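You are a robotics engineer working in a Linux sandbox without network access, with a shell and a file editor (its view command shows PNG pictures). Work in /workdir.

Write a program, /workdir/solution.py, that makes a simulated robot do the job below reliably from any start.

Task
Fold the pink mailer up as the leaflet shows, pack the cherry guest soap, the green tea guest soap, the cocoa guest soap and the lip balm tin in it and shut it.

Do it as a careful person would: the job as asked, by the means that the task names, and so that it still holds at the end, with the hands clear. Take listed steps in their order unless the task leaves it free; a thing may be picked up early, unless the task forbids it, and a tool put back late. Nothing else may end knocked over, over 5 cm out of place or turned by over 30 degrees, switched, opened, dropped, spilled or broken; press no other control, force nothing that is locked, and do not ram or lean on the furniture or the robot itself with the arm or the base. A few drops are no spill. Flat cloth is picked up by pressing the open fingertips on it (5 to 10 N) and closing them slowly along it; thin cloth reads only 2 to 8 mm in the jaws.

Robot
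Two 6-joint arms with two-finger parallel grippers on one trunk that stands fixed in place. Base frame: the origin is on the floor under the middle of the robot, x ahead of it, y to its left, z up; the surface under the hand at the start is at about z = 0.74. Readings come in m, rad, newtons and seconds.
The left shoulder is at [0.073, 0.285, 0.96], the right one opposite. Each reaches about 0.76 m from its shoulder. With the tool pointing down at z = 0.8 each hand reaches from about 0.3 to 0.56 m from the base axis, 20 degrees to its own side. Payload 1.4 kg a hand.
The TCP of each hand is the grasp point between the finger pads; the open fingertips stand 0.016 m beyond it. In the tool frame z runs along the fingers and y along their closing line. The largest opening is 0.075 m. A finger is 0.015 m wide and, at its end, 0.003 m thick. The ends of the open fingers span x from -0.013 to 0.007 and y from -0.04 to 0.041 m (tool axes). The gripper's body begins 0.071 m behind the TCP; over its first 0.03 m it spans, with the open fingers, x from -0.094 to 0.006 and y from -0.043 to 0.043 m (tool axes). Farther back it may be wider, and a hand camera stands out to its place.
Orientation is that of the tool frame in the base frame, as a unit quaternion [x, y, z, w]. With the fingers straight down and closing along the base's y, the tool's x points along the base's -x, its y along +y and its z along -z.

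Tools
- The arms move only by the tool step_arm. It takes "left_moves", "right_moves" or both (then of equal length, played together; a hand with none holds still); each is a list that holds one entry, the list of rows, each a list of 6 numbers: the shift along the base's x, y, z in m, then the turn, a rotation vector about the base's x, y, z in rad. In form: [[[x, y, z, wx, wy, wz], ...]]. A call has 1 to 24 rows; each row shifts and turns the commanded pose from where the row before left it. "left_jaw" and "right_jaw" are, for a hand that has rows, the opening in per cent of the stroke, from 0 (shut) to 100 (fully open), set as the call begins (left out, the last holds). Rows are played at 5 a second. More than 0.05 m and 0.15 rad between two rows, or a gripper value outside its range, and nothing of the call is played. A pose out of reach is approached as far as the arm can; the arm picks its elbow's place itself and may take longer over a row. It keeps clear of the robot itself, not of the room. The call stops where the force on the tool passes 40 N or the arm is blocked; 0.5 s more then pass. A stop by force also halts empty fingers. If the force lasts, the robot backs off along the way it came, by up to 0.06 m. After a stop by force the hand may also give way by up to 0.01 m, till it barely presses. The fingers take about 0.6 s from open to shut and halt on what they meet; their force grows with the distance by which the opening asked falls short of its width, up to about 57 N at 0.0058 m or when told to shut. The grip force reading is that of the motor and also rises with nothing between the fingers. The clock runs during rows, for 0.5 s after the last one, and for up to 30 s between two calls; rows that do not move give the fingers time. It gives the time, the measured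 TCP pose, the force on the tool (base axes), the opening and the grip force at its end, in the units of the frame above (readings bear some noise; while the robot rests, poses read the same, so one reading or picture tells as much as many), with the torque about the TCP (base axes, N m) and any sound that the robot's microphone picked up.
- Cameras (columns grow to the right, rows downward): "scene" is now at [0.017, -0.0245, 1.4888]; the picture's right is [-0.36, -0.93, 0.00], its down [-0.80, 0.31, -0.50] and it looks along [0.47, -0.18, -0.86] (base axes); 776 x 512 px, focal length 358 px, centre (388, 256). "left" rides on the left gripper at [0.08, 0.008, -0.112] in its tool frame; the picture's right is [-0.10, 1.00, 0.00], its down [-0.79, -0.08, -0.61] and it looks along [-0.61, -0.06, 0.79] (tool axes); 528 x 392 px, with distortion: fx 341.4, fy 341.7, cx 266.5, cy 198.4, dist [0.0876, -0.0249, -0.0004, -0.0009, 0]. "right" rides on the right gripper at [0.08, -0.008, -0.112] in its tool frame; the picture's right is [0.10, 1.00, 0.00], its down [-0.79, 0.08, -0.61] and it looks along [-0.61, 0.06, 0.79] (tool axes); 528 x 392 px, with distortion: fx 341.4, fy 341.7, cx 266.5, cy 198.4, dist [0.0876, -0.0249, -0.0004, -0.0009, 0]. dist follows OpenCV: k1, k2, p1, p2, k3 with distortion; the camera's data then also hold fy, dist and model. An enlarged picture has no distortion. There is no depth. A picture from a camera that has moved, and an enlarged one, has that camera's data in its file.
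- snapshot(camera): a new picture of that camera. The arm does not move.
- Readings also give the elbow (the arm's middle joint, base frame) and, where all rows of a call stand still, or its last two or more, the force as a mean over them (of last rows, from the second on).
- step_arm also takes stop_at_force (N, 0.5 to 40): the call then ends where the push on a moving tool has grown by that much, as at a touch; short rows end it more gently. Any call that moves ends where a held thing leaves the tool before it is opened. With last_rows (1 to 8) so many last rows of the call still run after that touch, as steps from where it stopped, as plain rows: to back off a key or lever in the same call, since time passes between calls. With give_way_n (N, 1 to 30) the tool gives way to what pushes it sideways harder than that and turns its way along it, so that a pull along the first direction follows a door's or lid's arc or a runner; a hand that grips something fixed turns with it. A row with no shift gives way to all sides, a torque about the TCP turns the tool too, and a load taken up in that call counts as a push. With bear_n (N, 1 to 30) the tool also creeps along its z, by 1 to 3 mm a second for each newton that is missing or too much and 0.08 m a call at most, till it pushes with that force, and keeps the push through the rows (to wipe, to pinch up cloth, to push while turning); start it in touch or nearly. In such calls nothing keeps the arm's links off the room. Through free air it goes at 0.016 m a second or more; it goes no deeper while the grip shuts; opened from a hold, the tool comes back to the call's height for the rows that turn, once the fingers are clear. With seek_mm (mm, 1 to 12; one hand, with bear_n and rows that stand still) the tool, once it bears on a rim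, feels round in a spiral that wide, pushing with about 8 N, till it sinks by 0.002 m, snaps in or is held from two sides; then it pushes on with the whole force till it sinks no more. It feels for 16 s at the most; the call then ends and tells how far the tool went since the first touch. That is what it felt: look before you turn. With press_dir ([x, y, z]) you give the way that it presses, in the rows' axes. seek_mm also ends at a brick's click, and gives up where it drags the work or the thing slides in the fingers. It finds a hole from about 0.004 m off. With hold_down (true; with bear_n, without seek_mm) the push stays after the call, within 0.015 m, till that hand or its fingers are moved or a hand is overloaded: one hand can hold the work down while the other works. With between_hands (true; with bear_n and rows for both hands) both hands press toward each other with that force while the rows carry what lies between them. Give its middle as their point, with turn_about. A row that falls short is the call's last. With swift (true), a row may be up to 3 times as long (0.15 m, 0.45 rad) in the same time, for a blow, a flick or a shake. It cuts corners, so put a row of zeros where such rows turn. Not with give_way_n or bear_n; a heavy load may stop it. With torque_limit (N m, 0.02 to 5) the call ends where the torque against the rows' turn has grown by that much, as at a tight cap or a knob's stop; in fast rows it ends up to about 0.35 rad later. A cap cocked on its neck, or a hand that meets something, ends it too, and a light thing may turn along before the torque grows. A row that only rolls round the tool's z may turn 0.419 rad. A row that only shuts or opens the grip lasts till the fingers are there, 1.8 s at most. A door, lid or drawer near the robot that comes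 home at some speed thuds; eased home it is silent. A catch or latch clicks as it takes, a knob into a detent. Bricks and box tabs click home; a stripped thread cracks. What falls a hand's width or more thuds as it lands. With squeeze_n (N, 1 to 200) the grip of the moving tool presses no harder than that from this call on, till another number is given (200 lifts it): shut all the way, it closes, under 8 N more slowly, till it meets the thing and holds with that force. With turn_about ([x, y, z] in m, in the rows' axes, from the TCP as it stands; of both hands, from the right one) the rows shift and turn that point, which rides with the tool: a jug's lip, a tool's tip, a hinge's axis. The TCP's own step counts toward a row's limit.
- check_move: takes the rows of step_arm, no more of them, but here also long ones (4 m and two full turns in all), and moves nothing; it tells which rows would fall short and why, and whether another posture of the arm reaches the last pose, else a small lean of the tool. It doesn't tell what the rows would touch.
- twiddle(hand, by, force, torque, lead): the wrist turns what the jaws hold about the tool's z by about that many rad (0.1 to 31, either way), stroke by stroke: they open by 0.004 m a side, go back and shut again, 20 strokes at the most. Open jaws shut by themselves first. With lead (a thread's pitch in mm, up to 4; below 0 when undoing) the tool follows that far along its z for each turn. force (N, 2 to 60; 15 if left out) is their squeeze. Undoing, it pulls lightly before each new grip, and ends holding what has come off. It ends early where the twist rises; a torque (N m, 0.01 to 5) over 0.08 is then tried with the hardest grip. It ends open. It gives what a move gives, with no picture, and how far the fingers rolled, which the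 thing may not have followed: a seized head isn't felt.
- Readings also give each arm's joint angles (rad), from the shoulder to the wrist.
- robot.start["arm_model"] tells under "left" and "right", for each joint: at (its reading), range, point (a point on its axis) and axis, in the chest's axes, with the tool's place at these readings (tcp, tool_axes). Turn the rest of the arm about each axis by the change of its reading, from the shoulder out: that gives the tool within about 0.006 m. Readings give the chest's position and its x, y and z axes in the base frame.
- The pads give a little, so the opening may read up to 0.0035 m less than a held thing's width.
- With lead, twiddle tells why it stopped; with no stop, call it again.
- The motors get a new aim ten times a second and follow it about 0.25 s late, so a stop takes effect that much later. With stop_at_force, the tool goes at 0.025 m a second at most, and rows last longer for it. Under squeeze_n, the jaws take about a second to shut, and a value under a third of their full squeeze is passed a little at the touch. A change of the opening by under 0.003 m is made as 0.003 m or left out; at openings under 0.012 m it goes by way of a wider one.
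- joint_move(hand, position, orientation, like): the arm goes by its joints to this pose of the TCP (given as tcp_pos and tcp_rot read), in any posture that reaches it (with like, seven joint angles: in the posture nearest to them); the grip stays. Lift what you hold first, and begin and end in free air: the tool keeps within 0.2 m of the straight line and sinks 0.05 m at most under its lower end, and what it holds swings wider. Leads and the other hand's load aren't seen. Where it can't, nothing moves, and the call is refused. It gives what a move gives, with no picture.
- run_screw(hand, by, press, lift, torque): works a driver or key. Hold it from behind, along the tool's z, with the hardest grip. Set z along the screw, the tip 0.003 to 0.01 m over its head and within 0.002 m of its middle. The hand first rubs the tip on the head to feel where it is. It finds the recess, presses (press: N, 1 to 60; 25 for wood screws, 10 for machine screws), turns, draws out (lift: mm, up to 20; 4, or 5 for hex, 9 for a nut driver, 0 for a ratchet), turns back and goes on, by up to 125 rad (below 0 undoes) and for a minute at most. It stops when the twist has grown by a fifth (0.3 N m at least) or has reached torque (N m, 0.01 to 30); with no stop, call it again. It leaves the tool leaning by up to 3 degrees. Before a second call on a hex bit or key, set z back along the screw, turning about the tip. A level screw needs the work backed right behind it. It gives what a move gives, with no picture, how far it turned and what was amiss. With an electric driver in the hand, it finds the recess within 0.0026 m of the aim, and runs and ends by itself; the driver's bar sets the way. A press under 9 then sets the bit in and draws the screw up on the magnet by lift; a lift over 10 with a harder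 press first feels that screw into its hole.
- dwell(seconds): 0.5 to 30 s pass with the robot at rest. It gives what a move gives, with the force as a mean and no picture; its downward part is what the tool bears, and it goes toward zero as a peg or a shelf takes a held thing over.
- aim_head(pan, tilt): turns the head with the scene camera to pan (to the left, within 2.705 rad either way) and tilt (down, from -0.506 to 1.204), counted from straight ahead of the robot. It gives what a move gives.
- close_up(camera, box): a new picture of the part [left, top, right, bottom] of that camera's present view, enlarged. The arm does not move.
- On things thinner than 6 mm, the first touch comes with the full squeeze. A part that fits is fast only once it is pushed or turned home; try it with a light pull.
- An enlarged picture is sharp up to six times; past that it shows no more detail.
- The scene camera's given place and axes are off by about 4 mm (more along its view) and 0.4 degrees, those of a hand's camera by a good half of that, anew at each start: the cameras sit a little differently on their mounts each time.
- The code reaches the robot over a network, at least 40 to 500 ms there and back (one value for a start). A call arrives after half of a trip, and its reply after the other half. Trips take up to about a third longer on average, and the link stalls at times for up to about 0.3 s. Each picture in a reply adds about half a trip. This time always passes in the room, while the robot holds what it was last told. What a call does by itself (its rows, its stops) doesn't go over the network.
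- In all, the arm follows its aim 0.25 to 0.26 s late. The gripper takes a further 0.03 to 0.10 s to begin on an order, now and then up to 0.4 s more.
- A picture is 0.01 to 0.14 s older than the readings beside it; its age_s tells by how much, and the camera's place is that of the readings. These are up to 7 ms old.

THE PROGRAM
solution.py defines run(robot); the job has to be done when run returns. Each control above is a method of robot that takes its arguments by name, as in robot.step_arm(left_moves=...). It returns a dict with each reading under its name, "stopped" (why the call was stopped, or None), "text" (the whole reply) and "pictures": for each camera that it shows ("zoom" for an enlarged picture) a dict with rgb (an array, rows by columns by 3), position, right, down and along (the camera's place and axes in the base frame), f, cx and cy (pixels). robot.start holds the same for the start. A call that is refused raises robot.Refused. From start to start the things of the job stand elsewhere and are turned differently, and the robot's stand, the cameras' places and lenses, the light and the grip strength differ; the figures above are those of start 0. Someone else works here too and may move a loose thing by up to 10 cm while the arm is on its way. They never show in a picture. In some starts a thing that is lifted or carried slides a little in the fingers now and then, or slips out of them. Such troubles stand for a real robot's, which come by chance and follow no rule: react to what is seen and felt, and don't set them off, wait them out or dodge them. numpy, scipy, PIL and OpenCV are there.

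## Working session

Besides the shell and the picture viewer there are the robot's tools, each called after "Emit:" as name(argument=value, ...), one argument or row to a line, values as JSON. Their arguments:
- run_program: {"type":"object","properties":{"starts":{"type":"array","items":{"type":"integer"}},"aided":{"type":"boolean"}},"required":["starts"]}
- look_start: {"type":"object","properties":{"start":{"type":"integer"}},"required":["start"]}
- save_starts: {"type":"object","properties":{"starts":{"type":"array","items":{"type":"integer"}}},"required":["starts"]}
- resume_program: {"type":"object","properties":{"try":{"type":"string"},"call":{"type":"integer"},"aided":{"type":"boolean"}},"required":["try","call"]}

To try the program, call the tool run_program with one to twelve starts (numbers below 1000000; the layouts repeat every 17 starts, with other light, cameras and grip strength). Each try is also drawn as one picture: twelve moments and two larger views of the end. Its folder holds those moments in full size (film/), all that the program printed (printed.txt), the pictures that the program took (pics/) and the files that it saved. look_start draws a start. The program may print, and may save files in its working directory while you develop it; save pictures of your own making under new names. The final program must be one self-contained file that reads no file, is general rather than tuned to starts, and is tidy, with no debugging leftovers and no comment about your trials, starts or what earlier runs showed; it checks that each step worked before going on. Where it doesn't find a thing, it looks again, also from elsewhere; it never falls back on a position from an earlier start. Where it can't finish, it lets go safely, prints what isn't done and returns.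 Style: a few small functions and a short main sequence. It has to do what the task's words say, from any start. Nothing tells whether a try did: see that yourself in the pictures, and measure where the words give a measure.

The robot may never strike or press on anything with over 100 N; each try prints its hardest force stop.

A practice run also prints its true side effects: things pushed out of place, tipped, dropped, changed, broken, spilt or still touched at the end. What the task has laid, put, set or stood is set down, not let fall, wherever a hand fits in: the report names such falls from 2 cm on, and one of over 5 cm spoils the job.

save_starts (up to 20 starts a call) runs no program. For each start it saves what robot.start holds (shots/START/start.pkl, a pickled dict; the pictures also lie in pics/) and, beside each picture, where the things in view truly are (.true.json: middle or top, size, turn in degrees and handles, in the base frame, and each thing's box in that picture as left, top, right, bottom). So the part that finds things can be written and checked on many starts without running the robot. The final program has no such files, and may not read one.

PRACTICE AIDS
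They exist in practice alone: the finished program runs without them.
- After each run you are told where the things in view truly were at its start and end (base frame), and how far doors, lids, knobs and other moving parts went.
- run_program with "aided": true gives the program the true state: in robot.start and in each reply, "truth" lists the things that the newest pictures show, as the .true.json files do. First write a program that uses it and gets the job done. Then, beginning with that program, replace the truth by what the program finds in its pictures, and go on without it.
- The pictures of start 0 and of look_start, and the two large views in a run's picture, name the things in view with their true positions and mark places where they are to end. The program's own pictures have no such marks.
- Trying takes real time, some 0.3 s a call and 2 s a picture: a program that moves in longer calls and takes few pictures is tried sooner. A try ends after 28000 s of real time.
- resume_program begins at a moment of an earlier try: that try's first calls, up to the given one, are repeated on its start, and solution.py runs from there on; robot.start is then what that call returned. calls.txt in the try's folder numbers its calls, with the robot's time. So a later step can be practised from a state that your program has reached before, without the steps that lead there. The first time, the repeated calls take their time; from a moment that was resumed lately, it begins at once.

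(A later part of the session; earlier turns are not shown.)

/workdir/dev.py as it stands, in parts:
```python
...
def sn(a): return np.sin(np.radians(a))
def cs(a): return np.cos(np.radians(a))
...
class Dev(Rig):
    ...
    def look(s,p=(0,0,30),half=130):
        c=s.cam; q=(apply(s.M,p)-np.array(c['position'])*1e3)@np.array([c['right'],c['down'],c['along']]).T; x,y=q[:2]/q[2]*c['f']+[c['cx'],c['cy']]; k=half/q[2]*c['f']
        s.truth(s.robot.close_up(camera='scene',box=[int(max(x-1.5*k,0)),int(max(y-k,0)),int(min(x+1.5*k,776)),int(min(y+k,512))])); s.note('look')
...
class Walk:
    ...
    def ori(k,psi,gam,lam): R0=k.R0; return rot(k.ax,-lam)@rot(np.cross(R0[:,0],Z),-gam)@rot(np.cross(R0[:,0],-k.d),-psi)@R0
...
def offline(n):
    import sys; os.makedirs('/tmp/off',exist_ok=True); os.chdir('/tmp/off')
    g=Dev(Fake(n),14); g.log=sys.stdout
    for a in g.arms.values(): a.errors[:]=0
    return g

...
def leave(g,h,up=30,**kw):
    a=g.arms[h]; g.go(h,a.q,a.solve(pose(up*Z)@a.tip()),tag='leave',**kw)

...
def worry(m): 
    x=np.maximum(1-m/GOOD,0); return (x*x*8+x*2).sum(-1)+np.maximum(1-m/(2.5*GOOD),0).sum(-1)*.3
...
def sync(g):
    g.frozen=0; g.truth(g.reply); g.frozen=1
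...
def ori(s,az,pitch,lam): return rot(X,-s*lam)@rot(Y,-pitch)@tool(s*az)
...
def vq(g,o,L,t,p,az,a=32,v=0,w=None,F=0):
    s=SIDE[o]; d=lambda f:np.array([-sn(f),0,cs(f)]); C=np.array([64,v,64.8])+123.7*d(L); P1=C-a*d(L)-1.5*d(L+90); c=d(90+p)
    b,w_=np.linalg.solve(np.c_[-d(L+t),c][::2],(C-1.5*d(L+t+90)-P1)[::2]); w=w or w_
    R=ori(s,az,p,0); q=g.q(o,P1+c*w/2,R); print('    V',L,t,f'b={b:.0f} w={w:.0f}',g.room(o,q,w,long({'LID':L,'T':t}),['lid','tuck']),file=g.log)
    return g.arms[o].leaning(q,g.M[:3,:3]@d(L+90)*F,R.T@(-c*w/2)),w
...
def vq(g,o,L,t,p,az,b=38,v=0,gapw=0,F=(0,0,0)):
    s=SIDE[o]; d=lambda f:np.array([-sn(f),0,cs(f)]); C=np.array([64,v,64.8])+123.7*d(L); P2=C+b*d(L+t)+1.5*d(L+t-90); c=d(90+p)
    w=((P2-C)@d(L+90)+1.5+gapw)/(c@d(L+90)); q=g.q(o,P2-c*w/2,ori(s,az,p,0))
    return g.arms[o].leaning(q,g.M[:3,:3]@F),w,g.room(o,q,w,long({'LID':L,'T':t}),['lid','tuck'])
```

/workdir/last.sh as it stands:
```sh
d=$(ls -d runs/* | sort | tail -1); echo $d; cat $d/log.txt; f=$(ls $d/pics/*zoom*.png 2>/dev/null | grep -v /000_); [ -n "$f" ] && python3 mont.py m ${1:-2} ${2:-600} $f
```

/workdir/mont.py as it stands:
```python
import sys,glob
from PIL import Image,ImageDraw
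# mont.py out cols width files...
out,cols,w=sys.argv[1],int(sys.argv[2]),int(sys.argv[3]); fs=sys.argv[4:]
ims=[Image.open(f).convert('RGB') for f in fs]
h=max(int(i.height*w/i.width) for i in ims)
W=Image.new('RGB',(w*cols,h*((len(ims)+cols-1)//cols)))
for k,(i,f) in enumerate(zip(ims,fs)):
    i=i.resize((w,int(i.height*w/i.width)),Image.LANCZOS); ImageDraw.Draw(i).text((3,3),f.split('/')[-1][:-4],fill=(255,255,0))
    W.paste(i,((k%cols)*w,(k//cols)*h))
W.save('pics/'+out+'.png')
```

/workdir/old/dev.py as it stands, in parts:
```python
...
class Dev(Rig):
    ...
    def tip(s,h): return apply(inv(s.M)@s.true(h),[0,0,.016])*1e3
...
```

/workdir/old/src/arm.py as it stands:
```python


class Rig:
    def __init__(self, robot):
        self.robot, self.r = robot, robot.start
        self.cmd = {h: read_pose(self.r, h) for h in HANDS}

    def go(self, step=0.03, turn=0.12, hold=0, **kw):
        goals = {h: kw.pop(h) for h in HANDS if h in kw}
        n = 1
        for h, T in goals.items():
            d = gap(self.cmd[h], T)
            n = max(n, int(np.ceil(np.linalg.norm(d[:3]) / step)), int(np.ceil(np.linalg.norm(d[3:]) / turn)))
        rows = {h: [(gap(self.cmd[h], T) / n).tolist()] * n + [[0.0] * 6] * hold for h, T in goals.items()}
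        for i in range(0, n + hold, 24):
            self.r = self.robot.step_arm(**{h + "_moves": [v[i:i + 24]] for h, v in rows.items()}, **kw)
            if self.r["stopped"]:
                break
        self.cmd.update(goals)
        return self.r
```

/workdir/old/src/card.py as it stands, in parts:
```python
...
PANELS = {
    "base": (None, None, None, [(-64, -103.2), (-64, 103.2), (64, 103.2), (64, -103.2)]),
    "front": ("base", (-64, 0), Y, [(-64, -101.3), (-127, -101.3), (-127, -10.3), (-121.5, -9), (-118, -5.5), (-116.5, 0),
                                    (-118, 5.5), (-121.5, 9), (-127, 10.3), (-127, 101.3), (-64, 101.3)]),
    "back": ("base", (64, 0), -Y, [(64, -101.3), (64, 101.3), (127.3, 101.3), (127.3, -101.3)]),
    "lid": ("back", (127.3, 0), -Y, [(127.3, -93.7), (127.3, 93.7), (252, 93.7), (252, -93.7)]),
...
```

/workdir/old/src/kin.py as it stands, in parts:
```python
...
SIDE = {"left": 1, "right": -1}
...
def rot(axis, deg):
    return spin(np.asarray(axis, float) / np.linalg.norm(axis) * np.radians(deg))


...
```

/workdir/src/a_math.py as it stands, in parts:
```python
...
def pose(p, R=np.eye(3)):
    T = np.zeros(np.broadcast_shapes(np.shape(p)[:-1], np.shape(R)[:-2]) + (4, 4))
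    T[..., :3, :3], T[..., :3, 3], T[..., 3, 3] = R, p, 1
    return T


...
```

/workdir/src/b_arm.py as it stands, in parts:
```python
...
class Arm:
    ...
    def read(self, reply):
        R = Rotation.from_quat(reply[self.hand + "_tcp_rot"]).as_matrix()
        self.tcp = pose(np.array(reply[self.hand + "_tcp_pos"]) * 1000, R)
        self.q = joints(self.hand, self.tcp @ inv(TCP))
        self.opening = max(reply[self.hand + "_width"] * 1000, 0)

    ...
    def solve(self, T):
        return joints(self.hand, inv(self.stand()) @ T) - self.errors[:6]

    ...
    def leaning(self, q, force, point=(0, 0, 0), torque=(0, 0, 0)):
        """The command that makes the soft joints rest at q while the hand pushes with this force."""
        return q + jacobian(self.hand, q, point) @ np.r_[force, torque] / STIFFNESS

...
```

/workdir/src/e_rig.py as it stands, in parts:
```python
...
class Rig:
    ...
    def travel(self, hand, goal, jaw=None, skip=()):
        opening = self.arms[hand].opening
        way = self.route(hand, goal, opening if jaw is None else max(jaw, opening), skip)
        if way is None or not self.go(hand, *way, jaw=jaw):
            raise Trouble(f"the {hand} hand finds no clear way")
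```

Emit:
resume_program(
  try="runs/109_start14",
  call=282,
  aided=true,
)

```text
start 14: the program ran to its end; ended at 544 s after 36 calls; force stops 0; side effects: none; picture: runs/116_start14/film.png
truly, at the start (base frame, m): pink mailer middle [0.412, -0.109, 0.741], turned -109.0 degrees; cherry guest soap middle [0.509, 0.232, 0.757], turned 64.0 degrees; pink mailer inside top [0.416, -0.11, 0.743], turned -109.0 degrees; green tea guest soap middle [0.419, 0.276, 0.757], turned 64.0 degrees; cocoa guest soap middle [0.371, -0.4, 0.757], turned -90.0 degrees; lip balm tin middle [0.471, -0.4, 0.757], turned -90.0 degrees; pink mailer right outer wall middle [0.367, -0.236, 0.741], turned to 0.0 degrees (shut 90.0, open 0.0); pink mailer right wall top middle [0.356, -0.269, 0.741], turned to 0.0 degrees (shut 90.0, open 0.0); pink mailer right inner wall middle [0.344, -0.302, 0.741], turned to 0.0 degrees (shut 90.0, open 0.0); pink mailer right back ear middle [0.458, -0.261, 0.741], turned to 0.0 degrees (shut 90.0, open 0.0); pink mailer right front ear middle [0.28, -0.199, 0.741], turned to -0.0 degrees (shut 90.0, open 0.0); sample board middle [0.421, -0.4, 0.744], turned -90.0 degrees; pink mailer back wall middle [0.502, -0.14, 0.741], turned to -0.0 degrees (shut 90.0, open 0.0); pink mailer front wall middle [0.322, -0.077, 0.741], turned to 0.0 degrees (shut 90.0, open 0.0); pink mailer right lid wing middle [0.554, -0.281, 0.741], turned to 0.0 degrees (shut 90.0, open 0.0); pink mailer left front ear middle [0.365, 0.044, 0.741], turned to -0.0 degrees (shut 90.0, open 0.0)
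truly, at the end (base frame, m): pink mailer middle [0.407, -0.034, 0.741], turned -90.0 degrees; cherry guest soap middle [0.421, -0.03, 0.752], turned 90.0 degrees; pink mailer inside top [0.411, -0.034, 0.743], turned -90.0 degrees; green tea guest soap middle [0.417, 0.02, 0.752], turned 90.0 degrees; cocoa guest soap middle [0.43, -0.085, 0.752], turned -90.0 degrees; lip balm tin middle [0.374, -0.028, 0.76], turned -75.0 degrees; pink mailer tuck flap middle [0.454, -0.034, 0.948], turned to 49.5 degrees (shut 90.0, open 0.0); pink mailer lid middle [0.473, -0.034, 0.867], turned to -0.6 degrees (shut 90.0, open 0.0); pink mailer right lid wing middle [0.45, -0.128, 0.869], turned to 84.0 degrees (shut 90.0, open 0.0); pink mailer left lid wing middle [0.45, 0.06, 0.869], turned to 84.5 degrees (shut 90.0, open 0.0); pink mailer right wall top middle [0.407, -0.134, 0.805], turned to 87.3 degrees (shut 90.0, open 0.0); pink mailer left wall top middle [0.407, 0.066, 0.804], turned to 91.1 degrees (shut 90.0, open 0.0); pink mailer front wall middle [0.343, -0.034, 0.773], turned to 89.4 degrees (shut 90.0, open 0.0); pink mailer right inner wall middle [0.407, -0.13, 0.774], turned to 92.0 degrees (shut 90.0, open 0.0); pink mailer back wall middle [0.471, -0.034, 0.773], turned to 89.3 degrees (shut 90.0, open 0.0); pink mailer right outer wall middle [0.407, -0.137, 0.773], turned to 89.6 degrees (shut 90.0, open 0.0)
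truly, parts that move: pink mailer right outer wall turns from 90 (shut) to 0 (open) degrees: 0 at the start, 0 to 89.6 on the way, 89.6 at the end; pink mailer right wall top turns from 90 (shut) to 0 (open) degrees: 0 at the start, 0 to 87.4 on the way, 87.3 at the end; pink mailer right inner wall turns from 90 (shut) to 0 (open) degrees: 0 at the start, 0 to 92 on the way, 92 at the end; pink mailer right back ear turns from 90 (shut) to 0 (open) degrees: 0 at the start, 0 to 89.6 on the way, 89.6 at the end; pink mailer right front ear turns from 90 (shut) to 0 (open) degrees: -0 at the start, -0 to -0 on the way, -0 at the end; pink mailer back wall turns from 90 (shut) to 0 (open) degrees: -0 at the start, -0 to 89.8 on the way, 89.3 at the end; pink mailer front wall turns from 90 (shut) to 0 (open) degrees: 0 at the start, 0 to 89.4 on the way, 89.4 at the end; pink mailer right lid wing turns from 90 (shut) to 0 (open) degrees: 0 at the start, 0 to 145.5 on the way, 84 at the end
```

```bash
cd /workdir && sh last.sh 2 700 | grep -v lean | cut -c1-150
```

```text
runs/116_start14
283  l[-67.   36.2  47.1] P[-0.1 -0.   0.2] w2.4/59  M([0.398, -0.044, 0.742], -91.0, 0)
284  l[-67.   36.2  47.1] P[-0.1 -0.1  0. ] w30.4/0  M([0.398, -0.043, 0.741], -91.0, 0)
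285 let go l[-71.6  54.2  89.8] P[-0.5  0.7  3.2] w30.4/0 
286 snap  
   grip left T [283.   0.] ang -130 flip -1 cost 0.0 [ 43.1 256.6 223.8  29.3  99. ]
287  l[ 62.9  34.5 253.1] P[-0.2 -0.5  0.2] w45.4/0 
288  l[ 66.6   0.7 229.2] P[ 0.8 -1.8 -2.2] w45.4/0 
289 grip l[ 65.5   0.2 228.5] P[ 1.1 -1.9 -2.4] w1.9/60 T=7.2 LID=0.1 M([0.403, -0.043, 0.741], -91.0, 0)
290 strut l[ 63.5   1.1 225.7] P[  1.1  -2.1 -11. ] w1.9/59 LID=0.8 M([0.403, -0.043, 0.742], -91.0, 0)
   sweep right cost 1.9 0.4s 
291  r[  82.2 -165.1  143.9] P[ 0.8  1.3 -0.2] T=6.8 M([0.403, -0.043, 0.741], -91.0, 0)
293 wing r[ 39.3 -62.2 130. ] P[ 2.4  2.5 -0.6] rw=145.5 T=5.7 B=89.8 F=89.2 M([0.403, -0.043, 0.742], -91.0, 0)
294 off r[  18.3 -144.7  146. ] P[-1.1 -2.4  2. ] rw=84 M([0.403, -0.043, 0.741], -91.0, 0)
295  l[ 56.5   0.3 228.6] P[ 0.3 -0.3 -0.9] w1.9/59 
296  l[ 55.6   0.7 228.2] P[ 0.3 -0.4 -0.7] w44.5/0 T=1.1
297 let go l[ 50.3  34.9 252.1] P[-0.5  1.7  3.2] w44.5/0 
298  l[-77.1 366.9 176.9] P[-0.5  0.5 -1.7] w44.5/0 
299 snap  
   grip right T [283.   0.] ang 160 flip 1 cost 4.2 [  5.8  49.  148.3  50.2  99. ]
301  r[ 53.4 -15.9 264. ] P[-0.1 -0.3  0.5] w45.1/0 
302  r[ 60.7   0.8 229.4] P[ 0.8  0.7 -3.3] w45.1/0 
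303 grip r[ 59.8   0.8 226.9] P[ 0.5  0.4 -2. ] w1.9/59 T=6.6 LID=1.5 M([0.405, -0.043, 0.741], -91.0, 0)
304 strut r[ 59.7  -0.5 225.5] P[ 0.1  0.2 -9.7] w1.9/59  M([0.405, -0.043, 0.742], -91.0, 0)
   sweep left cost 1.9 0.3s 
305  l[ 72.6 165.  143.5] P[-0.1 -0.1  1.3] 
307 wing l[ 38.   61.3 129.2] P[ 1.8 -1.4  0.3] lw=146.4 T=7.5
308 off l[  5.4 146.  138.8] P[-2.8  3.9 -0.6] lw=84.6
309  l[-83.6 367.6 173.9] P[0.1 0.6 0.4] 
310 tuck r[ 46.5  -0.7 218.1] P[ 2.9  0.9 -7.6] w1.9/59 T=38.6 M([0.403, -0.041, 0.744], -93.0, 3)
311 tuck r[ 33.7  -1.1 205.2] P[ 1.9  1.  -6.3] w1.9/59 T=65.2 LID=1 M([0.401, -0.04, 0.744], -93.0, 3)
312 tuck r[ 28.1  -1.1 190.1] P[ 1.   0.5 -5.6] w1.9/59 T=90 LID=0.2 M([0.403, -0.04, 0.743], -92.0, 2)
313 back r[ 39.8   6.  212.5] P[-1.3 -1.  -1. ] w1.9/59 T=53.7 LID=-0.6 B=89.3 M([0.407, -0.034, 0.742], -90.0, 0)
314  r[ 39.7   6.5 212.7] P[ 0.  -0.1 -0.1] w1.9/60  M([0.407, -0.034, 0.741], -90.0, 0)
315  r[ 40.6   5.5 212.9] P[-0.5 -0.   0.3] w30.0/0 T=49.5
316 let go r[ 10.9  -9.  240.2] P[-3.3 -1.4  2.2] w30.0/0 
317 snap  
318 look  
```

```bash
cd /workdir && cat > solution.py <<'EOF'
exec(open('/workdir/dev.py').read())
def run(robot):
    g=Dev(robot,14,('116_start14',318)); sync(g)
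    way=[(0,20,0,48,12,0),(1,55,0,42,12,0),(1,90,0,38,8,2),(1,120,0,38,0,2),(1,145,0,36,0,2),(1,163,0,34,0,2),(25,163,22,34,0,5),(48,160,42,34,0,4),(58,140,38,32,0,3),(66,125,30,26,0,3),(75,112,20,22,0,3)]
    best=min((max(worry(vq(g,o,L,t,p,az,b,SIDE[o]*v,gp)[2]) for L,t,p,b,gp,F in way),o,az,v) for o in SIDE for az in (90,-90) for v in (0,)); print(best,file=g.log)
    _,o,az,v=best; arm=g.arms[o]
    for i,(L,t,p,b,gp,F) in enumerate(way):
        q,w,m=vq(g,o,L,t,p,az,b,SIDE[o]*v,gp,[-F*.3*(L>5),0,-F]); print('     ',round(w),m,file=g.log)
        if i==0:
            q,w,m=vq(g,o,*way[1][:3],az,42,0,12); g.travel(o,arm.solve(pose(18*Z)@arm.tip(q)),jaw=w); continue
        g.go(o,q,jaw=w,tag=f'L{L} t{t}',step=12,rest=1)
        if i in (5,7,10): g.look((0,0,110),170)
    s=SIDE[o]; R=ori(s,az,8,0); pt=R.T@np.array([cs(8),0,sn(8)])*30
    g.go(o,g.q(o,np.array([-30,0,95])-R@pt,R),jaw=60,tag='open',step=12)
    for z,F in ((80,3),(66,6),(66,14)): g.go(o,arm.leaning(g.q(o,np.array([-36,0,z])-R@pt,R),[0,0,-F],pt),tag=f'press{F}',step=10,rest=1)
    g.look((0,0,70),150); g.go(o,rest=15); leave(g,o,70); g.look((0,0,70),150)
EOF
```

```text
(no output)
```

Emit:
resume_program(
  try="runs/116_start14",
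  call=318,
  aided=true,
)

```text
start 14: the program crashed; ended at 551 s after 2 calls; force stops 0; side effects: none; picture: runs/117_start14/film.png
truly, at the start (base frame, m): pink mailer middle [0.412, -0.109, 0.741], turned -109.0 degrees; cherry guest soap middle [0.509, 0.232, 0.757], turned 64.0 degrees; pink mailer inside top [0.416, -0.11, 0.743], turned -109.0 degrees; green tea guest soap middle [0.419, 0.276, 0.757], turned 64.0 degrees; cocoa guest soap middle [0.371, -0.4, 0.757], turned -90.0 degrees; lip balm tin middle [0.471, -0.4, 0.757], turned -90.0 degrees; pink mailer right outer wall middle [0.367, -0.236, 0.741], turned to 0.0 degrees (shut 90.0, open 0.0); pink mailer right wall top middle [0.356, -0.269, 0.741], turned to 0.0 degrees (shut 90.0, open 0.0); pink mailer right inner wall middle [0.344, -0.302, 0.741], turned to 0.0 degrees (shut 90.0, open 0.0); pink mailer right back ear middle [0.458, -0.261, 0.741], turned to 0.0 degrees (shut 90.0, open 0.0); pink mailer right front ear middle [0.28, -0.199, 0.741], turned to -0.0 degrees (shut 90.0, open 0.0); sample board middle [0.421, -0.4, 0.744], turned -90.0 degrees; pink mailer back wall middle [0.502, -0.14, 0.741], turned to -0.0 degrees (shut 90.0, open 0.0); pink mailer front wall middle [0.322, -0.077, 0.741], turned to 0.0 degrees (shut 90.0, open 0.0); pink mailer right lid wing middle [0.554, -0.281, 0.741], turned to 0.0 degrees (shut 90.0, open 0.0); pink mailer left front ear middle [0.365, 0.044, 0.741], turned to -0.0 degrees (shut 90.0, open 0.0)
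truly, at the end (base frame, m): pink mailer middle [0.407, -0.034, 0.741], turned -90.0 degrees; cherry guest soap middle [0.421, -0.03, 0.752], turned 90.0 degrees; pink mailer inside top [0.411, -0.034, 0.743], turned -90.0 degrees; green tea guest soap middle [0.417, 0.02, 0.752], turned 90.0 degrees; cocoa guest soap middle [0.43, -0.085, 0.752], turned -90.0 degrees; lip balm tin middle [0.374, -0.028, 0.76], turned -75.0 degrees; pink mailer tuck flap middle [0.454, -0.034, 0.948], turned to 49.5 degrees (shut 90.0, open 0.0); pink mailer lid middle [0.473, -0.034, 0.867], turned to -0.6 degrees (shut 90.0, open 0.0); pink mailer left lid wing middle [0.45, 0.06, 0.869], turned to 84.5 degrees (shut 90.0, open 0.0); pink mailer right lid wing middle [0.45, -0.128, 0.869], turned to 84.0 degrees (shut 90.0, open 0.0); order board middle [0.464, 0.254, 0.744], turned 64.0 degrees; pink mailer left wall top middle [0.407, 0.066, 0.804], turned to 91.1 degrees (shut 90.0, open 0.0); pink mailer back wall middle [0.471, -0.034, 0.773], turned to 89.3 degrees (shut 90.0, open 0.0); pink mailer right wall top middle [0.407, -0.134, 0.805], turned to 87.3 degrees (shut 90.0, open 0.0); pink mailer left back ear middle [0.443, 0.066, 0.772], turned to 89.6 degrees (shut 90.0, open 0.0); pink mailer left inner wall middle [0.407, 0.063, 0.773], turned to 88.2 degrees (shut 90.0, open 0.0)
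truly, parts that move: pink mailer right outer wall turns from 90 (shut) to 0 (open) degrees: 0 at the start, 0 to 89.6 on the way, 89.6 at the end; pink mailer right wall top turns from 90 (shut) to 0 (open) degrees: 0 at the start, 0 to 87.4 on the way, 87.3 at the end; pink mailer right inner wall turns from 90 (shut) to 0 (open) degrees: 0 at the start, 0 to 92 on the way, 92 at the end; pink mailer right back ear turns from 90 (shut) to 0 (open) degrees: 0 at the start, 0 to 89.6 on the way, 89.6 at the end; pink mailer right front ear turns from 90 (shut) to 0 (open) degrees: -0 at the start, -0 to -0 on the way, -0 at the end; pink mailer back wall turns from 90 (shut) to 0 (open) degrees: -0 at the start, -0 to 89.8 on the way, 89.3 at the end; pink mailer front wall turns from 90 (shut) to 0 (open) degrees: 0 at the start, 0 to 89.4 on the way, 89.4 at the end; pink mailer right lid wing turns from 90 (shut) to 0 (open) degrees: 0 at the start, 0 to 145.5 on the way, 84 at the end
Traceback (most recent call last):
  File "solution.py", line 10, in run
    q,w,m=vq(g,o,*way[1][:3],az,42,0,12); g.travel(o,arm.solve(pose(18*Z)@arm.tip(q)),jaw=w); continue
                                          ~~~~~~~~^^^^^^^^^^^^^^^^^^^^^^^^^^^^^^^^^^^^^^^^^^
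  File "/workdir/src/e_rig.py", line 112, in travel
    if way is None or not self.go(hand, *way, jaw=jaw):
                          ~~~~~~~^^^^^^^^^^^^^^^^^^^^^
  File "/workdir/src/e_rig.py", line 73, in go
    return self.play({hand: path or [self.arms[hand].aim]}, **options)
           ~~~~~~~~~^^^^^^^^^^^^^^^^^^^^^^^^^^^^^^^^^^^^^^^^^^^^^^^^^^
  File "<string>", line 52, in play
Exception: reach
```

```bash
cd /workdir && sh last.sh 3 520 | grep -v lean | cut -c1-190
```

```text
runs/117_start14
(np.float64(286.8969235293387), 'right', 90, 0)
      29 [-68.  219.7 377.9 226.5 299.7]
320  r[ 65.8  22.7 276.5] P[0. 0. 0.] w46.9/0  M([0.407, -0.034, 0.741], -90.0, 0) [right hand out of reach, approached as far as the arm can: row 4 (row 4: joint 4 at its end (1 is at the s
```

```bash
cd /workdir && cat > t.py <<'EOF'
exec(open('/workdir/dev.py').read())
g=offline(14); g.angles={k:90 for k in PANELS if k!='base'}
for x,y,yaw in ((407,-34,0),(370,-34,0),(340,-34,0),(370,-80,10),(370,0,0)):
    g.M=pose([x,y,740],rot(Z,yaw)); print(x,y,yaw)
    for o,az in (('right',90),('right',-90),('left',90),('left',-90)):
        print('  ',o,az,[[int(vq(g,o,L,t,p,az,b,0,gp)[2][0]) for p in (0,10,20)] for L,t,b,gp in ((1,45,56,12),(1,55,42,12),(1,90,38,8),(1,163,34,0))],[int(vq(g,o,L,t,p,az,b,0,0)[2][0]) for L,t,p,b in((48,160,42,34),(75,112,20,22))])
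EOF
python3 t.py
```

```text
407 -34 0
   right 90 [[-9, -3, -4], [-4, -2, -3], [-1, -3, -4], [0, -2, -3]] [-9, -11]
   right -90 [[-174, -36, 13], [-148, -7, 17], [-86, 6, 23], [-59, 14, 31]] [54, 52]
   left 90 [[-125, -10, -11], [-99, -9, -11], [-36, -10, -11], [-7, -9, -10]] [-16, -19]
   left -90 [[-365, -230, -98], [-341, -203, -70], [-279, -143, -9], [-253, -107, 7]] [52, 43]
370 -34 0
   right 90 [[-3, -5, -7], [-3, -5, -6], [-3, -5, -7], [-3, -5, -6]] [-14, -16]
   right -90 [[-60, 2, 17], [-33, 6, 21], [-3, 13, 26], [4, 20, 34]] [52, 53]
   left 90 [[-14, -13, -14], [-10, -12, -14], [-11, -13, -14], [-10, -12, -13]] [-22, -24]
   left -90 [[-251, -128, -7], [-224, -100, 4], [-164, -42, 14], [-134, -3, 23]] [50, 44]
340 -34 0
   right 90 [[-6, -8, -10], [-5, -8, -9], [-6, -8, -10], [-5, -7, -9]] [-19, -20]
   right -90 [[-8, 7, 19], [-3, 10, 22], [4, 17, 28], [10, 24, 36]] [51, 54]
   left 90 [[-13, -15, -17], [-13, -15, -17], [-13, -16, -17], [-12, -15, -16]] [-27, -28]
   left -90 [[-167, -54, 6], [-139, -26, 11], [-79, 3, 18], [-47, 11, 26]] [49, 45]
370 -80 10
   right 90 [[2, 9, 9], [5, 10, 9], [11, 9, 9], [11, 10, 9]] [5, 3]
   right -90 [[-5, 11, 25], [-1, 15, 29], [6, 21, 34], [12, 27, 42]] [40, 52]
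   left 90 [[-83, -27, -30], [-55, -27, -29], [-25, -28, -30], [-24, -26, -28]] [-40, -40]
   left -90 [[-392, -296, -204], [-364, -267, -173], [-307, -210, -119], [-271, -166, -67]] [36, 27]
370 0 0
   right 90 [[-7, -9, -11], [-7, -9, -10], [-7, -9, -11], [-6, -8, -10]] [-18, -20]
   right -90 [[-151, -27, 11], [-124, -3, 15], [-63, 6, 21], [-33, 14, 29]] [51, 49]
   left 90 [[-7, -9, -11], [-7, -9, -10], [-7, -9, -11], [-6, -8, -10]] [-18, -20]
   left -90 [[-151, -27, 11], [-124, -3, 15], [-63, 6, 21], [-33, 14, 29]] [51, 49]
```

```bash
cd /workdir && sed -i 's|w=((P2-C)@d(L+90)+1.5+gapw)/(c@d(L+90)); q=|w=max(((P2-C)@d(L+90)+1.5)/(c@d(L+90)),(P2-C)@c+1.5)+gapw; q=|' dev.py && cat > solution.py <<'EOF'
exec(open('/workdir/dev.py').read())
def run(robot):
    g=Dev(robot,14,('116_start14',318)); sync(g); o='right'; az=-90; arm=g.arms[o]
    way=[(0,52,22,40,10,0),(0,90,20,38,8,2),(5,120,20,38,0,2),(14,145,20,36,0,3),(22,163,22,34,0,4),(35,163,33,34,0,5),(48,160,42,34,0,4),(58,140,38,32,0,3),(66,125,30,26,0,3),(75,112,20,22,0,3)]
    for i,(L,t,p,b,gp,F) in enumerate(way):
        q,w,m=vq(g,o,L,t,p,az,b,0,gp,[-F*.3*(L>5),0,-F]); print('     ',round(w),m,file=g.log)
        if i==0: w=42; g.travel(o,arm.solve(arm.tip(q)@pose([0,0,-22])),jaw=w)
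        g.go(o,q,jaw=w,tag=f'L{L} t{t}',step=12,rest=1)
        if i in (4,6,9): g.look((0,0,110),170)
    s=SIDE[o]; R=ori(s,az,8,0); pt=R.T@np.array([cs(8),0,sn(8)])*30
    g.go(o,g.q(o,np.array([-30,0,95])-R@pt,R),jaw=60,tag='open',step=12)
    for z,F in ((80,3),(66,6),(66,14)): g.go(o,arm.leaning(g.q(o,np.array([-36,0,z])-R@pt,R),[0,0,-F],pt),tag=f'press{F}',step=10,rest=1)
    g.look((0,0,70),150); g.go(o,rest=15); leave(g,o,70); g.look((0,0,70),150)
EOF
```

```text
(no output)
```

Emit:
resume_program(
  try="runs/116_start14",
  call=318,
  aided=true,
)

```text
start 14: the program ran to its end; ended at 573 s after 22 calls; force stops 0; side effects: none; picture: runs/118_start14/film.png
truly, at the start (base frame, m): pink mailer middle [0.412, -0.109, 0.741], turned -109.0 degrees; cherry guest soap middle [0.509, 0.232, 0.757], turned 64.0 degrees; pink mailer inside top [0.416, -0.11, 0.743], turned -109.0 degrees; green tea guest soap middle [0.419, 0.276, 0.757], turned 64.0 degrees; cocoa guest soap middle [0.371, -0.4, 0.757], turned -90.0 degrees; lip balm tin middle [0.471, -0.4, 0.757], turned -90.0 degrees; pink mailer right outer wall middle [0.367, -0.236, 0.741], turned to 0.0 degrees (shut 90.0, open 0.0); pink mailer right wall top middle [0.356, -0.269, 0.741], turned to 0.0 degrees (shut 90.0, open 0.0); pink mailer right inner wall middle [0.344, -0.302, 0.741], turned to 0.0 degrees (shut 90.0, open 0.0); pink mailer right back ear middle [0.458, -0.261, 0.741], turned to 0.0 degrees (shut 90.0, open 0.0); pink mailer right front ear middle [0.28, -0.199, 0.741], turned to -0.0 degrees (shut 90.0, open 0.0); sample board middle [0.421, -0.4, 0.744], turned -90.0 degrees; pink mailer back wall middle [0.502, -0.14, 0.741], turned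 to -0.0 degrees (shut 90.0, open 0.0); pink mailer front wall middle [0.322, -0.077, 0.741], turned to 0.0 degrees (shut 90.0, open 0.0); pink mailer right lid wing middle [0.554, -0.281, 0.741], turned to 0.0 degrees (shut 90.0, open 0.0); pink mailer left front ear middle [0.365, 0.044, 0.741], turned to -0.0 degrees (shut 90.0, open 0.0)
truly, at the end (base frame, m): pink mailer middle [0.408, -0.035, 0.741], turned -89.0 degrees; pink mailer lid middle [0.408, -0.035, 0.802], turned to 90.9 degrees (shut 90.0, open 0.0); pink mailer front wall middle [0.344, -0.037, 0.773], turned to 89.2 degrees (shut 90.0, open 0.0); pink mailer tuck flap middle [0.347, -0.037, 0.772], turned to 88.7 degrees (shut 90.0, open 0.0); pink mailer left wall top middle [0.406, 0.065, 0.804], turned to 91.1 degrees (shut 90.0, open 0.0); pink mailer right wall top middle [0.41, -0.136, 0.805], turned to 87.3 degrees (shut 90.0, open 0.0); pink mailer left front ear middle [0.37, 0.064, 0.772], turned to 89.6 degrees (shut 90.0, open 0.0); pink mailer left inner wall middle [0.406, 0.061, 0.773], turned to 88.3 degrees (shut 90.0, open 0.0); pink mailer left outer wall middle [0.406, 0.068, 0.773], turned to 89.6 degrees (shut 90.0, open 0.0); pink mailer right outer wall middle [0.41, -0.139, 0.773], turned to 89.6 degrees (shut 90.0, open 0.0); pink mailer back wall middle [0.471, -0.034, 0.773], turned to 91.2 degrees (shut 90.0, open 0.0); order board middle [0.464, 0.254, 0.744], turned 64.0 degrees; sample board middle [0.421, -0.4, 0.744], turned -90.0 degrees
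truly, parts that move: pink mailer right outer wall turns from 90 (shut) to 0 (open) degrees: 0 at the start, 0 to 89.6 on the way, 89.6 at the end; pink mailer right wall top turns from 90 (shut) to 0 (open) degrees: 0 at the start, 0 to 87.3 on the way, 87.3 at the end; pink mailer right inner wall turns from 90 (shut) to 0 (open) degrees: 0 at the start, 0 to 0 on the way, 0 at the end; pink mailer right back ear turns from 90 (shut) to 0 (open) degrees: 0 at the start, 0 to 0 on the way, 0 at the end; pink mailer right front ear turns from 90 (shut) to 0 (open) degrees: -0 at the start, -0 to -0 on the way, -0 at the end; pink mailer back wall turns from 90 (shut) to 0 (open) degrees: -0 at the start, -0 to 91.2 on the way, 91.2 at the end; pink mailer front wall turns from 90 (shut) to 0 (open) degrees: 0 at the start, 0 to 89.4 on the way, 89.2 at the end; pink mailer right lid wing turns from 90 (shut) to 0 (open) degrees: 0 at the start, 0 to 89.1 on the way, 89.1 at the end
```

```bash
cd /workdir && sh last.sh 3 520 | grep -v lean | cut -c1-190
```

```text
runs/118_start14
      45 [ 16.  269.9 243.1  93.3 206.9]
319  r[ 47.2  -3.3 246.2] P[-1.5  0.2  1.9] w42.0/0  M([0.407, -0.034, 0.741], -90.0, 0)
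320 L0 t52 r[ 53.9   0.2 232.3] P[ 0.8 -0.1 -2.3] w42.0/0 T=50.1
      50 [ 19.3 261.5 219.4  76.7 209.6]
321 L0 t90 r[ 48.9   1.1 206.8] P[ 1.2 -0.1 -5.1] w49.9/0 T=69.6 LID=5.4 B=89.8
      39 [ 26.  246.6 196.9  58.6 211.2]
322 L5 t120 r[ 40.8   0.9 179.2] P[ 0.5 -0.  -3.7] w38.9/0 T=110 LID=7.1
      26 [ 30.5 235.9 181.2  40.2 211.7]
323 L14 t145 r[ 33.4   1.9 171.1] P[ 1.3  0.  -8.7] w26.0/0 T=122.5 LID=11.3 B=90.2
      13 [ 35.6 222.2 174.3  31.  208.2]
324 L22 t163 r[ 18.4   0.7 161.6] P[  2.6  -0.  -10.4] w13.5/3 T=142.4 LID=21.6 B=90.8
325 look  
      13 [ 53.4 181.9 157.9  27.8 200. ]
326 L35 t163 r[ -8.3  -0.9 128.5] P[ 2.5 -0.3 -6.7] w13.7/5 T=154.7 LID=44.2 lw=87.8 rw=87.8 B=91.2 M([0.409, -0.035, 0.741], -89.0, 0)
      15 [ 59.2 147.8 137.1  23.5 196.3]
327 L48 t160 r[-17.7  -2.2 110.1] P[ 1.   0.1 -3. ] w13.8/5 LID=57.5 lw=88.2 rw=88.2 M([0.413, -0.035, 0.741], -88.0, 0)
328 look  
      25 [ 61.9 134.7 121.7  31.2 194.7]
329 L58 t140 r[-22.2  -0.8 106. ] P[-1.7  0.  -2.3] w25.3/4 T=133.7 M([0.413, -0.035, 0.741], -89.0, 0)
      29 [ 58.  134.3 115.2  38.  193. ]
330 L66 t125 r[-33.4  -1.6  96.9] P[-1.3  0.1 -3. ] w27.6/4 T=124.5 LID=63.6 M([0.409, -0.036, 0.741], -89.0, 0)
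      39 [ 49.4 143.5 104.2  28.1 193.9]
331 L75 t112 r[-42.3  -1.9  80. ] P[-0.5 -0.1 -2.7] w40.0/0 T=101.1 LID=74.2 lw=88.7 rw=88.7
332 look  
333 open r[-55.1   1.   93.9] P[-0.9  0.1 -0.8] w60.0/0 T=103.1 LID=67.5 M([0.408, -0.035, 0.741], -89.0, 0)
334 press3 r[-60.    1.8  80.7] P[-0.7  0.  -4.9] w60.0/0 T=100.4 LID=75.6
335 press6 r[-63.4   1.5  61.5] P[-0.9 -0.1 -6. ] w60.0/1 T=92.1 LID=87.5
336 press14 r[-65.    0.9  55.2] P[ -2.2  -0.1 -12.3] w60.1/1 T=88.8 LID=90.9
337 look  
338  r[-65.1   0.9  55.2] P[ -2.2  -0.1 -12.3] w60.1/1 
339 leave r[-66.4  -3.2 116.1] P[-0.8  0.7  4.4] w59.8/0 
340 look  
```

View /workdir/pics/m.png

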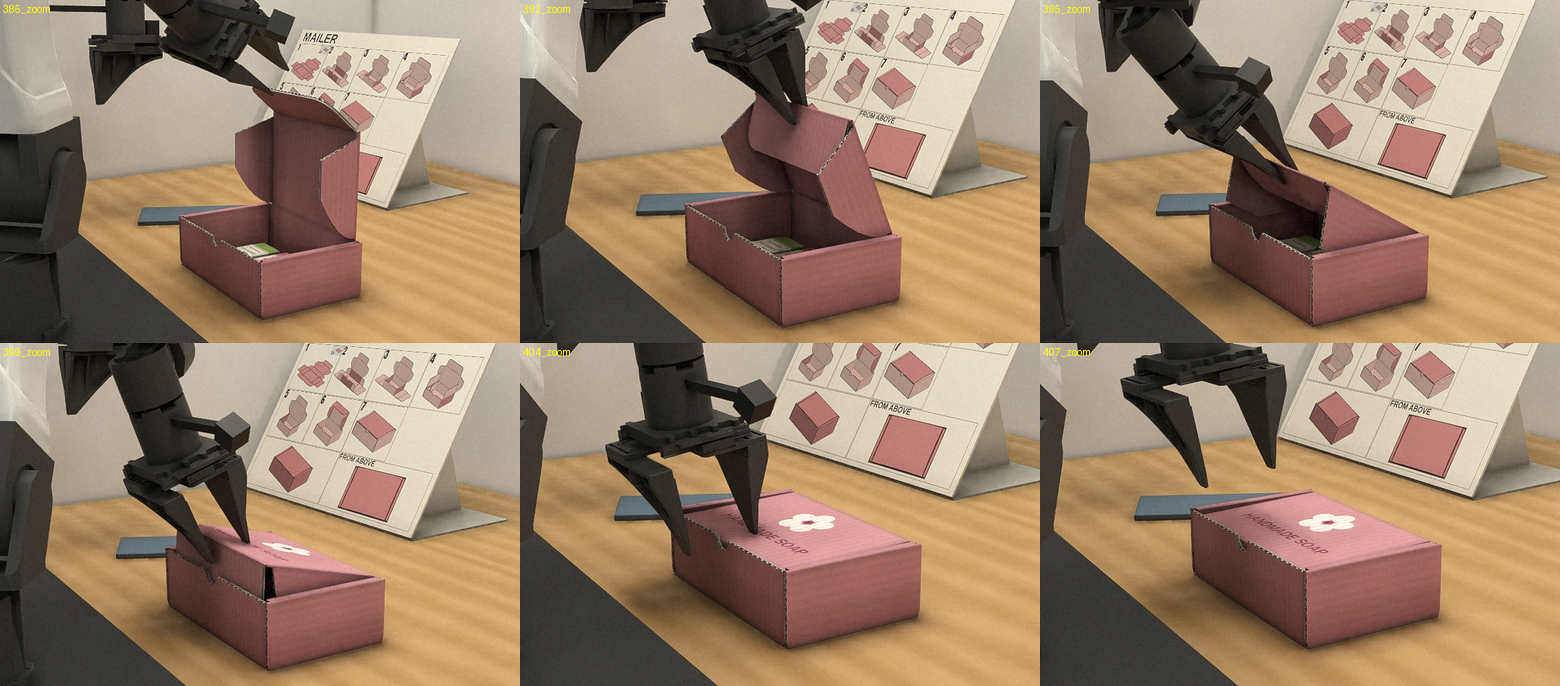

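```bash
cd /workdir
for r in 044 049; do echo "== $r"; cat runs/${r}_start14/solution.py; cut -c1-150 runs/${r}_start14/log.txt; done; cut -c1-170 runs/046_start14/log.txt
```

```text
== 044
exec(open('/workdir/dev.py').read())
def run(robot):
    g=Dev(robot,14); h='left'; o='right'; arm=g.arms[h]; N=17
    k=Walk(g,h,(-127,50),(-1,0),tool(-90),w=75); E=k.E; W=g.M[:3,:3]
    def at(b,f,D,gam,lam,w): 
        pt=np.array([0,np.sign(k.L[1])*w/2,-D]); return k.q(swung(E,b,f),k.ori(0,gam,lam),pt),pt
    keys=[(k.q(E,k.ori(7,0,9),k.L),k.w,{}),(k.q(E,k.ori(0,30,38),k.L),k.w,{}),(k.q(E+[42,0,18],k.ori(7,0,1),k.L),k.w,{}),(at(45,8,30,0,35,30)[0],30,{}),(at(30,8,30,0,35,75)[0],75,{})]
    P,H=g.holder(o,[(u,v,abs(v-E[1])/40) for u in (95,) for v in (0,10,20,30,40,50)],keys,N=N)
    hq=g.hold(o,P,H,N=N)
    enter(k,hq,N); g.frozen=1
    def sw(b,f,D,gam,lam,w,R,**kw):
        q,pt=at(b,f,D,gam,lam,w); F=rot(Y,b)@[R,0,1.3]; return arm.leaning(q,W@F,pt)
    g.go(h,sw(8,3,8,25,40,75,3),sw(16,5,12,15,40,75,3),step=15,tag='b16')
    g.go(h,sw(30,8,25,0,40,75,2),step=20,tag='b30')
    g.look((-60,30,80),120)
    g.go(h,sw(42,8,32,0,38,25,1),jaw=25,step=20,tag='b42')
    g.go(h,sw(42,8,32,0,40,3,0),jaw=0,rest=2,tag='grip')
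    g.look((0,0,80),190)
   holder right [95. 10.] lean 30 toward 100 lag 0.13 [ 44.3 227.5  30.6  27.6  36.2] 0.3s
1  r[93.2  2.6 27.2] P[-0.1  0.9 -0.2]  M([0.412, -0.109, 0.741], -109.0, 0)
2  r[95.6  9.7 11. ] P[-0.   0.8 -0.7] 
3  r[95.7  7.9  4. ] P[-0.1  0.5 -3.8]  M([0.412, -0.109, 0.742], -109.0, 0)
4 press r[96.3  5.3  1.9] P[ -0.2   0.2 -16.5] 
5  l[-99.3  61.7  37.4] P[ 0.6  0.  -0.9] w75.0/0 
6  l[-100.9   60.5   16.9] P[ 0.4  0.1 -0.8] w75.0/0 
7  l[-101.5   62.1    3.6] P[ 0.3  0.1 -1.2] w74.8/0 
8 butt l[-87.7  61.1   5.6] P[ 5.4  0.1 -0.6] w75.0/0 r[93.9  5.9  1.5] P[ -2.   -0.3 -16.2] 
9 cam l[-92.5  57.8  30.8] P[2.5 1.3 1.9] w75.0/0 B=3.4 F=0.8 lo=0.5 M([0.412, -0.109, 0.745], -109.0, 3)
10 b16 l[-85.5  56.3  63.3] P[-1.2  0.3  4.8] w75.0/0 B=12.7 F=4.2 lo=1.1 M([0.413, -0.109, 0.756], -109.0, 13)
11 b30 l[-61.5  58.4 103.6] P[ 1.6 -0.4  2.8] w75.0/0 B=27.3 F=5.8 ro=1.3 M([0.419, -0.111, 0.771], -109.0, 28)
12 look  
13 b42 l[-44.3  52.9 119.3] P[ 0.9 -0.1  1. ] w25.3/0 B=42.1 M([0.428, -0.114, 0.785], -109.0, 42)
14 grip l[-47.8  50.6 116.6] P[ 1.  -0.4  1.9] w2.2/59 B=44.4 M([0.43, -0.115, 0.787], -109.0, 45)
15 look  
== 049
exec(open('/workdir/dev.py').read())
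def run(robot):
    g=Dev(robot,14,('046_start14',12)); h='left'; o='right'; arm=g.arms[h]; M0=g.M=pose([412,-109,740],rot(Z,-19)); g.frozen=1
    up=lambda b,f:{'floor':g.M@about([64,0,1.5],rot(Y,b)),'F':f,'B':b}
    G=inv(part(g,'F',up(g.angles['back'],g.angles['front'])))@arm.tip(); pt=apply(inv(G),[-64,40,1.5])
    def sw(b,f,P,Mf=0): 
        H=(250-Mf+P*128*cs(b))/(128*sn(b)); q=carry(g,h,'F',G,[up(b,f)],F=[H,0,-P],pt=pt,T=[0,Mf,0])[0]
        print(b,g.room(h,q,3,long(up(b,f)),['front']),file=g.log); return q
    g.go(h,*carry(g,h,'F',G,[up(35,8)],F=[0,0,-1]),tag='b35')
    leave(g,o,25)
    g.M=M0@pose([-110,0,0])
    g.go(h,*carry(g,h,'F',G,[up(35,8)],F=[-1,0,-2]),tag='shift')
    plan=((50,12,4,100),(70,5,5,50),(90,-8,6,-80),(108,-20,6,-200))
    keys=[(carry(g,h,'F',G,[up(b,f)])[0],3,up(b,f)) for b,f,_,_ in plan]+[(sw(*plan[-1]),3,up(112,-20))]
    g.angles.update(back=35,lid=0); M=g.M
    P,H=g.holder(o,[(u,v,abs(v)/100+u/200) for u in (170,190,210) for v in (-80,-50,-20)],keys,N=14)
    st=up(35,8); solids=g.solids; g.solids=lambda a={},skip=():solids({**long(st),**a},skip)
    hq=g.hold(o,P,H,N=14); g.solids=solids
    for p in plan: g.go(h,sw(*p),tag=f'b{p[0]}')
    g.look((60,0,90),190)
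    g.go(h,*carry(g,h,'F',G,[up(82,0)],F=[0,0,-2]),tag='b80')
    a=g.arms[o]; T=a.tip(); g.go(o,a.q,a.solve(pose(g.M[:3,:3]@[0,-40,30])@T),a.solve(pose(g.M[:3,:3]@[-20,-150,90])@T),tag='leave')
    st=up(82,0); g.solids=lambda a={},skip=():solids({**long(st),**a},skip); park(g,o); g.solids=solids
    way=[]
    for b,f,u in ((62,0,-90),(44,10,-50),(25,35,-20),(8,60,-10)):
        g.M=M0@pose([u,0,0]); way+=carry(g,h,'F',G,[up(b,f)],F=[0,0,-1],T=[0,150,0])
    g.go(h,*way,*carry(g,h,'F',G,[{'F':f} for f in (80,95,108)],F=[0,0,-4],T=[0,250,0]),tag='fold')
    g.go(h,*carry(g,h,'F',G,[{'F':88}],F=[0,0,-2]),tag='relax')
    g.frozen=0; g.truth(g.reply); g.look((0,0,90),190)
    G=inv(part(g,'F',{}))@arm.tip(); print(G,file=g.log)
    pickle.dump(G,open('/workdir/G.pkl','wb'))
13 b35 l[-62.7  41.5  98.3] P[-1.4  0.4  1.4] w2.2/60 B=35.7 F=7.5 M([0.424, -0.113, 0.78], -109.0, 36)
14 leave r[86.4  2.8 15.4] P[ 0.6 -0.8  1. ] B=34.8 LID=0.8
15 shift l[-66.3  41.6  91. ] P[-1.4  0.4 -1. ] w2.2/59 F=11.1 B=31.2 M([0.322, -0.075, 0.777], -109.0, 32)
108 [ 18.1 203.  165.2  14.3  55.9]
   holder right [190. -20.] lean 20 toward 120 lag 0.06 [ 34.9 248.2  33.8  30.8  38.3] 0.8s
16  r[192.4 -17.6  29.5] P[-0.2 -0.3 -1.3] LID=0.9 B=31.2 M([0.321, -0.075, 0.777], -109.0, 32)
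17  r[191.5 -18.4  15.9] P[-0.1  0.2 -3.1] 
18  r[189.2 -23.1   3.1] P[ 0.   0.6 -4.7] 
19 press r[189.8 -24.7   1.8] P[ -0.1   0.  -12.9] 
50 [ 46.1  52.3 149.2  20.7 170.9]
20 b50 l[-33.2  43.  125.6] P[ 3.5 -0.2 -3.8] w2.2/59 LID=2.9 F=13.2 B=44.7 M([0.332, -0.08, 0.792], -109.0, 48)
70 [ 56.2 115.7 169.8  19.2 109.6]
21 b70 l[  6.1  43.7 147.1] P[ 2.4  0.8 -1.4] w2.2/59 LID=0.4 F=11.4 B=64.1 M([0.347, -0.085, 0.8], -109.0, 64)
90 [ 39.1 162.1 173.1  13.5  75.5]
22 b90 l[ 51.4  44.1 159.2] P[ 3.3  0.1 -4.3] w2.2/58 F=0.3 B=83.5 M([0.366, -0.091, 0.805], -109.0, 84)
108 [ 18.1 203.  165.2  14.3  39.1]
23 b108 l[ 99.3  44.4 156.9] P[ 2.1  0.5 -2.8] w2.2/59 F=-14.9 B=103.5 ro=0.8 M([0.388, -0.098, 0.804], -109.0, 104)
24 look  
25 b80 l[ 41.3  41.  159.1] P[ 0.8 -0.5 -3.3] w2.2/59 F=2.7 B=80.1 lo=0.7 M([0.363, -0.09, 0.805], -109.0, 80)
26 leave r[ 173.4 -172.5   87.6] P[-0.2 -0.4  0.4] 
27  r[ 112.  -236.2  175.5] P[-0.4 -0.4  0.7] 
28 fold l[-53.6  39.4  32.7] P[-0.9  0.5 -1.2] w2.4/59 F=106.2 B=40.8 M([0.404, -0.109, 0.742], -109.0, 0)
29 relax l[-62.   39.3  34. ] P[ 0.4 -0.5 -3.7] w2.2/59 F=87.7
30 look  
[[  0.4   0.    0.9 -96.5]
 [  0.9   0.   -0.4  41.9]
 [ -0.    1.   -0.    2.4]
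 [  0.    0.    0.    1. ]]
10 b30 l[-70.2  52.7  89.3] P[ 2.8 -0.4  1.6] w75.0/0 B=22 F=5.7 lo=1.2 M([0.416, -0.11, 0.766], -109.0, 22)
11 b42 l[-40.6  41.7 121.2] P[ 4.  -1.3 -2.3] w25.3/1 B=43.3 ro=1.3 M([0.429, -0.115, 0.786], -109.0, 44)
12 grip l[-42.1  40.  120.5] P[ 3.2 -1.3 -1.2] w2.2/59 B=46.8 F=5.2 M([0.431, -0.116, 0.789], -109.0, 47)
[[  0.4  -0.    0.9 -95.6]
 [  0.9   0.   -0.4  40. ]
 [ -0.    1.    0.    2.8]
 [  0.    0.    0.    1. ]]
13 leave r[90.6  5.5 52.3] P[ 0.2 -1.2  1.3] F=6.5 B=37.1 LID=5 M([0.44, -0.123, 0.799], -109.0, 44)
14  r[   3.  -235.8  174.2] P[-0.5 -0.2  0.9] 
15 fold l[-53.4  38.2  31.9] P[-0.8  0.4 -2.2] w2.2/59 F=106.7 lo=0.7 B=17.6 ro=0.7 M([0.403, -0.108, 0.742], -108.0, 0)
16 look   M([0.403, -0.108, 0.741], -108.0, 0)
17 relax l[-63.6  38.7  33.6] P[ 1.  -0.8 -3.9] w2.2/59 F=85.2 M([0.403, -0.107, 0.742], -109.0, 0)
17   
[[  0.4   0.    0.9 -96.3]
 [  0.9   0.   -0.4  39.6]
 [ -0.    1.    0.    1.1]
 [  0.    0.    0.    1. ]]
```

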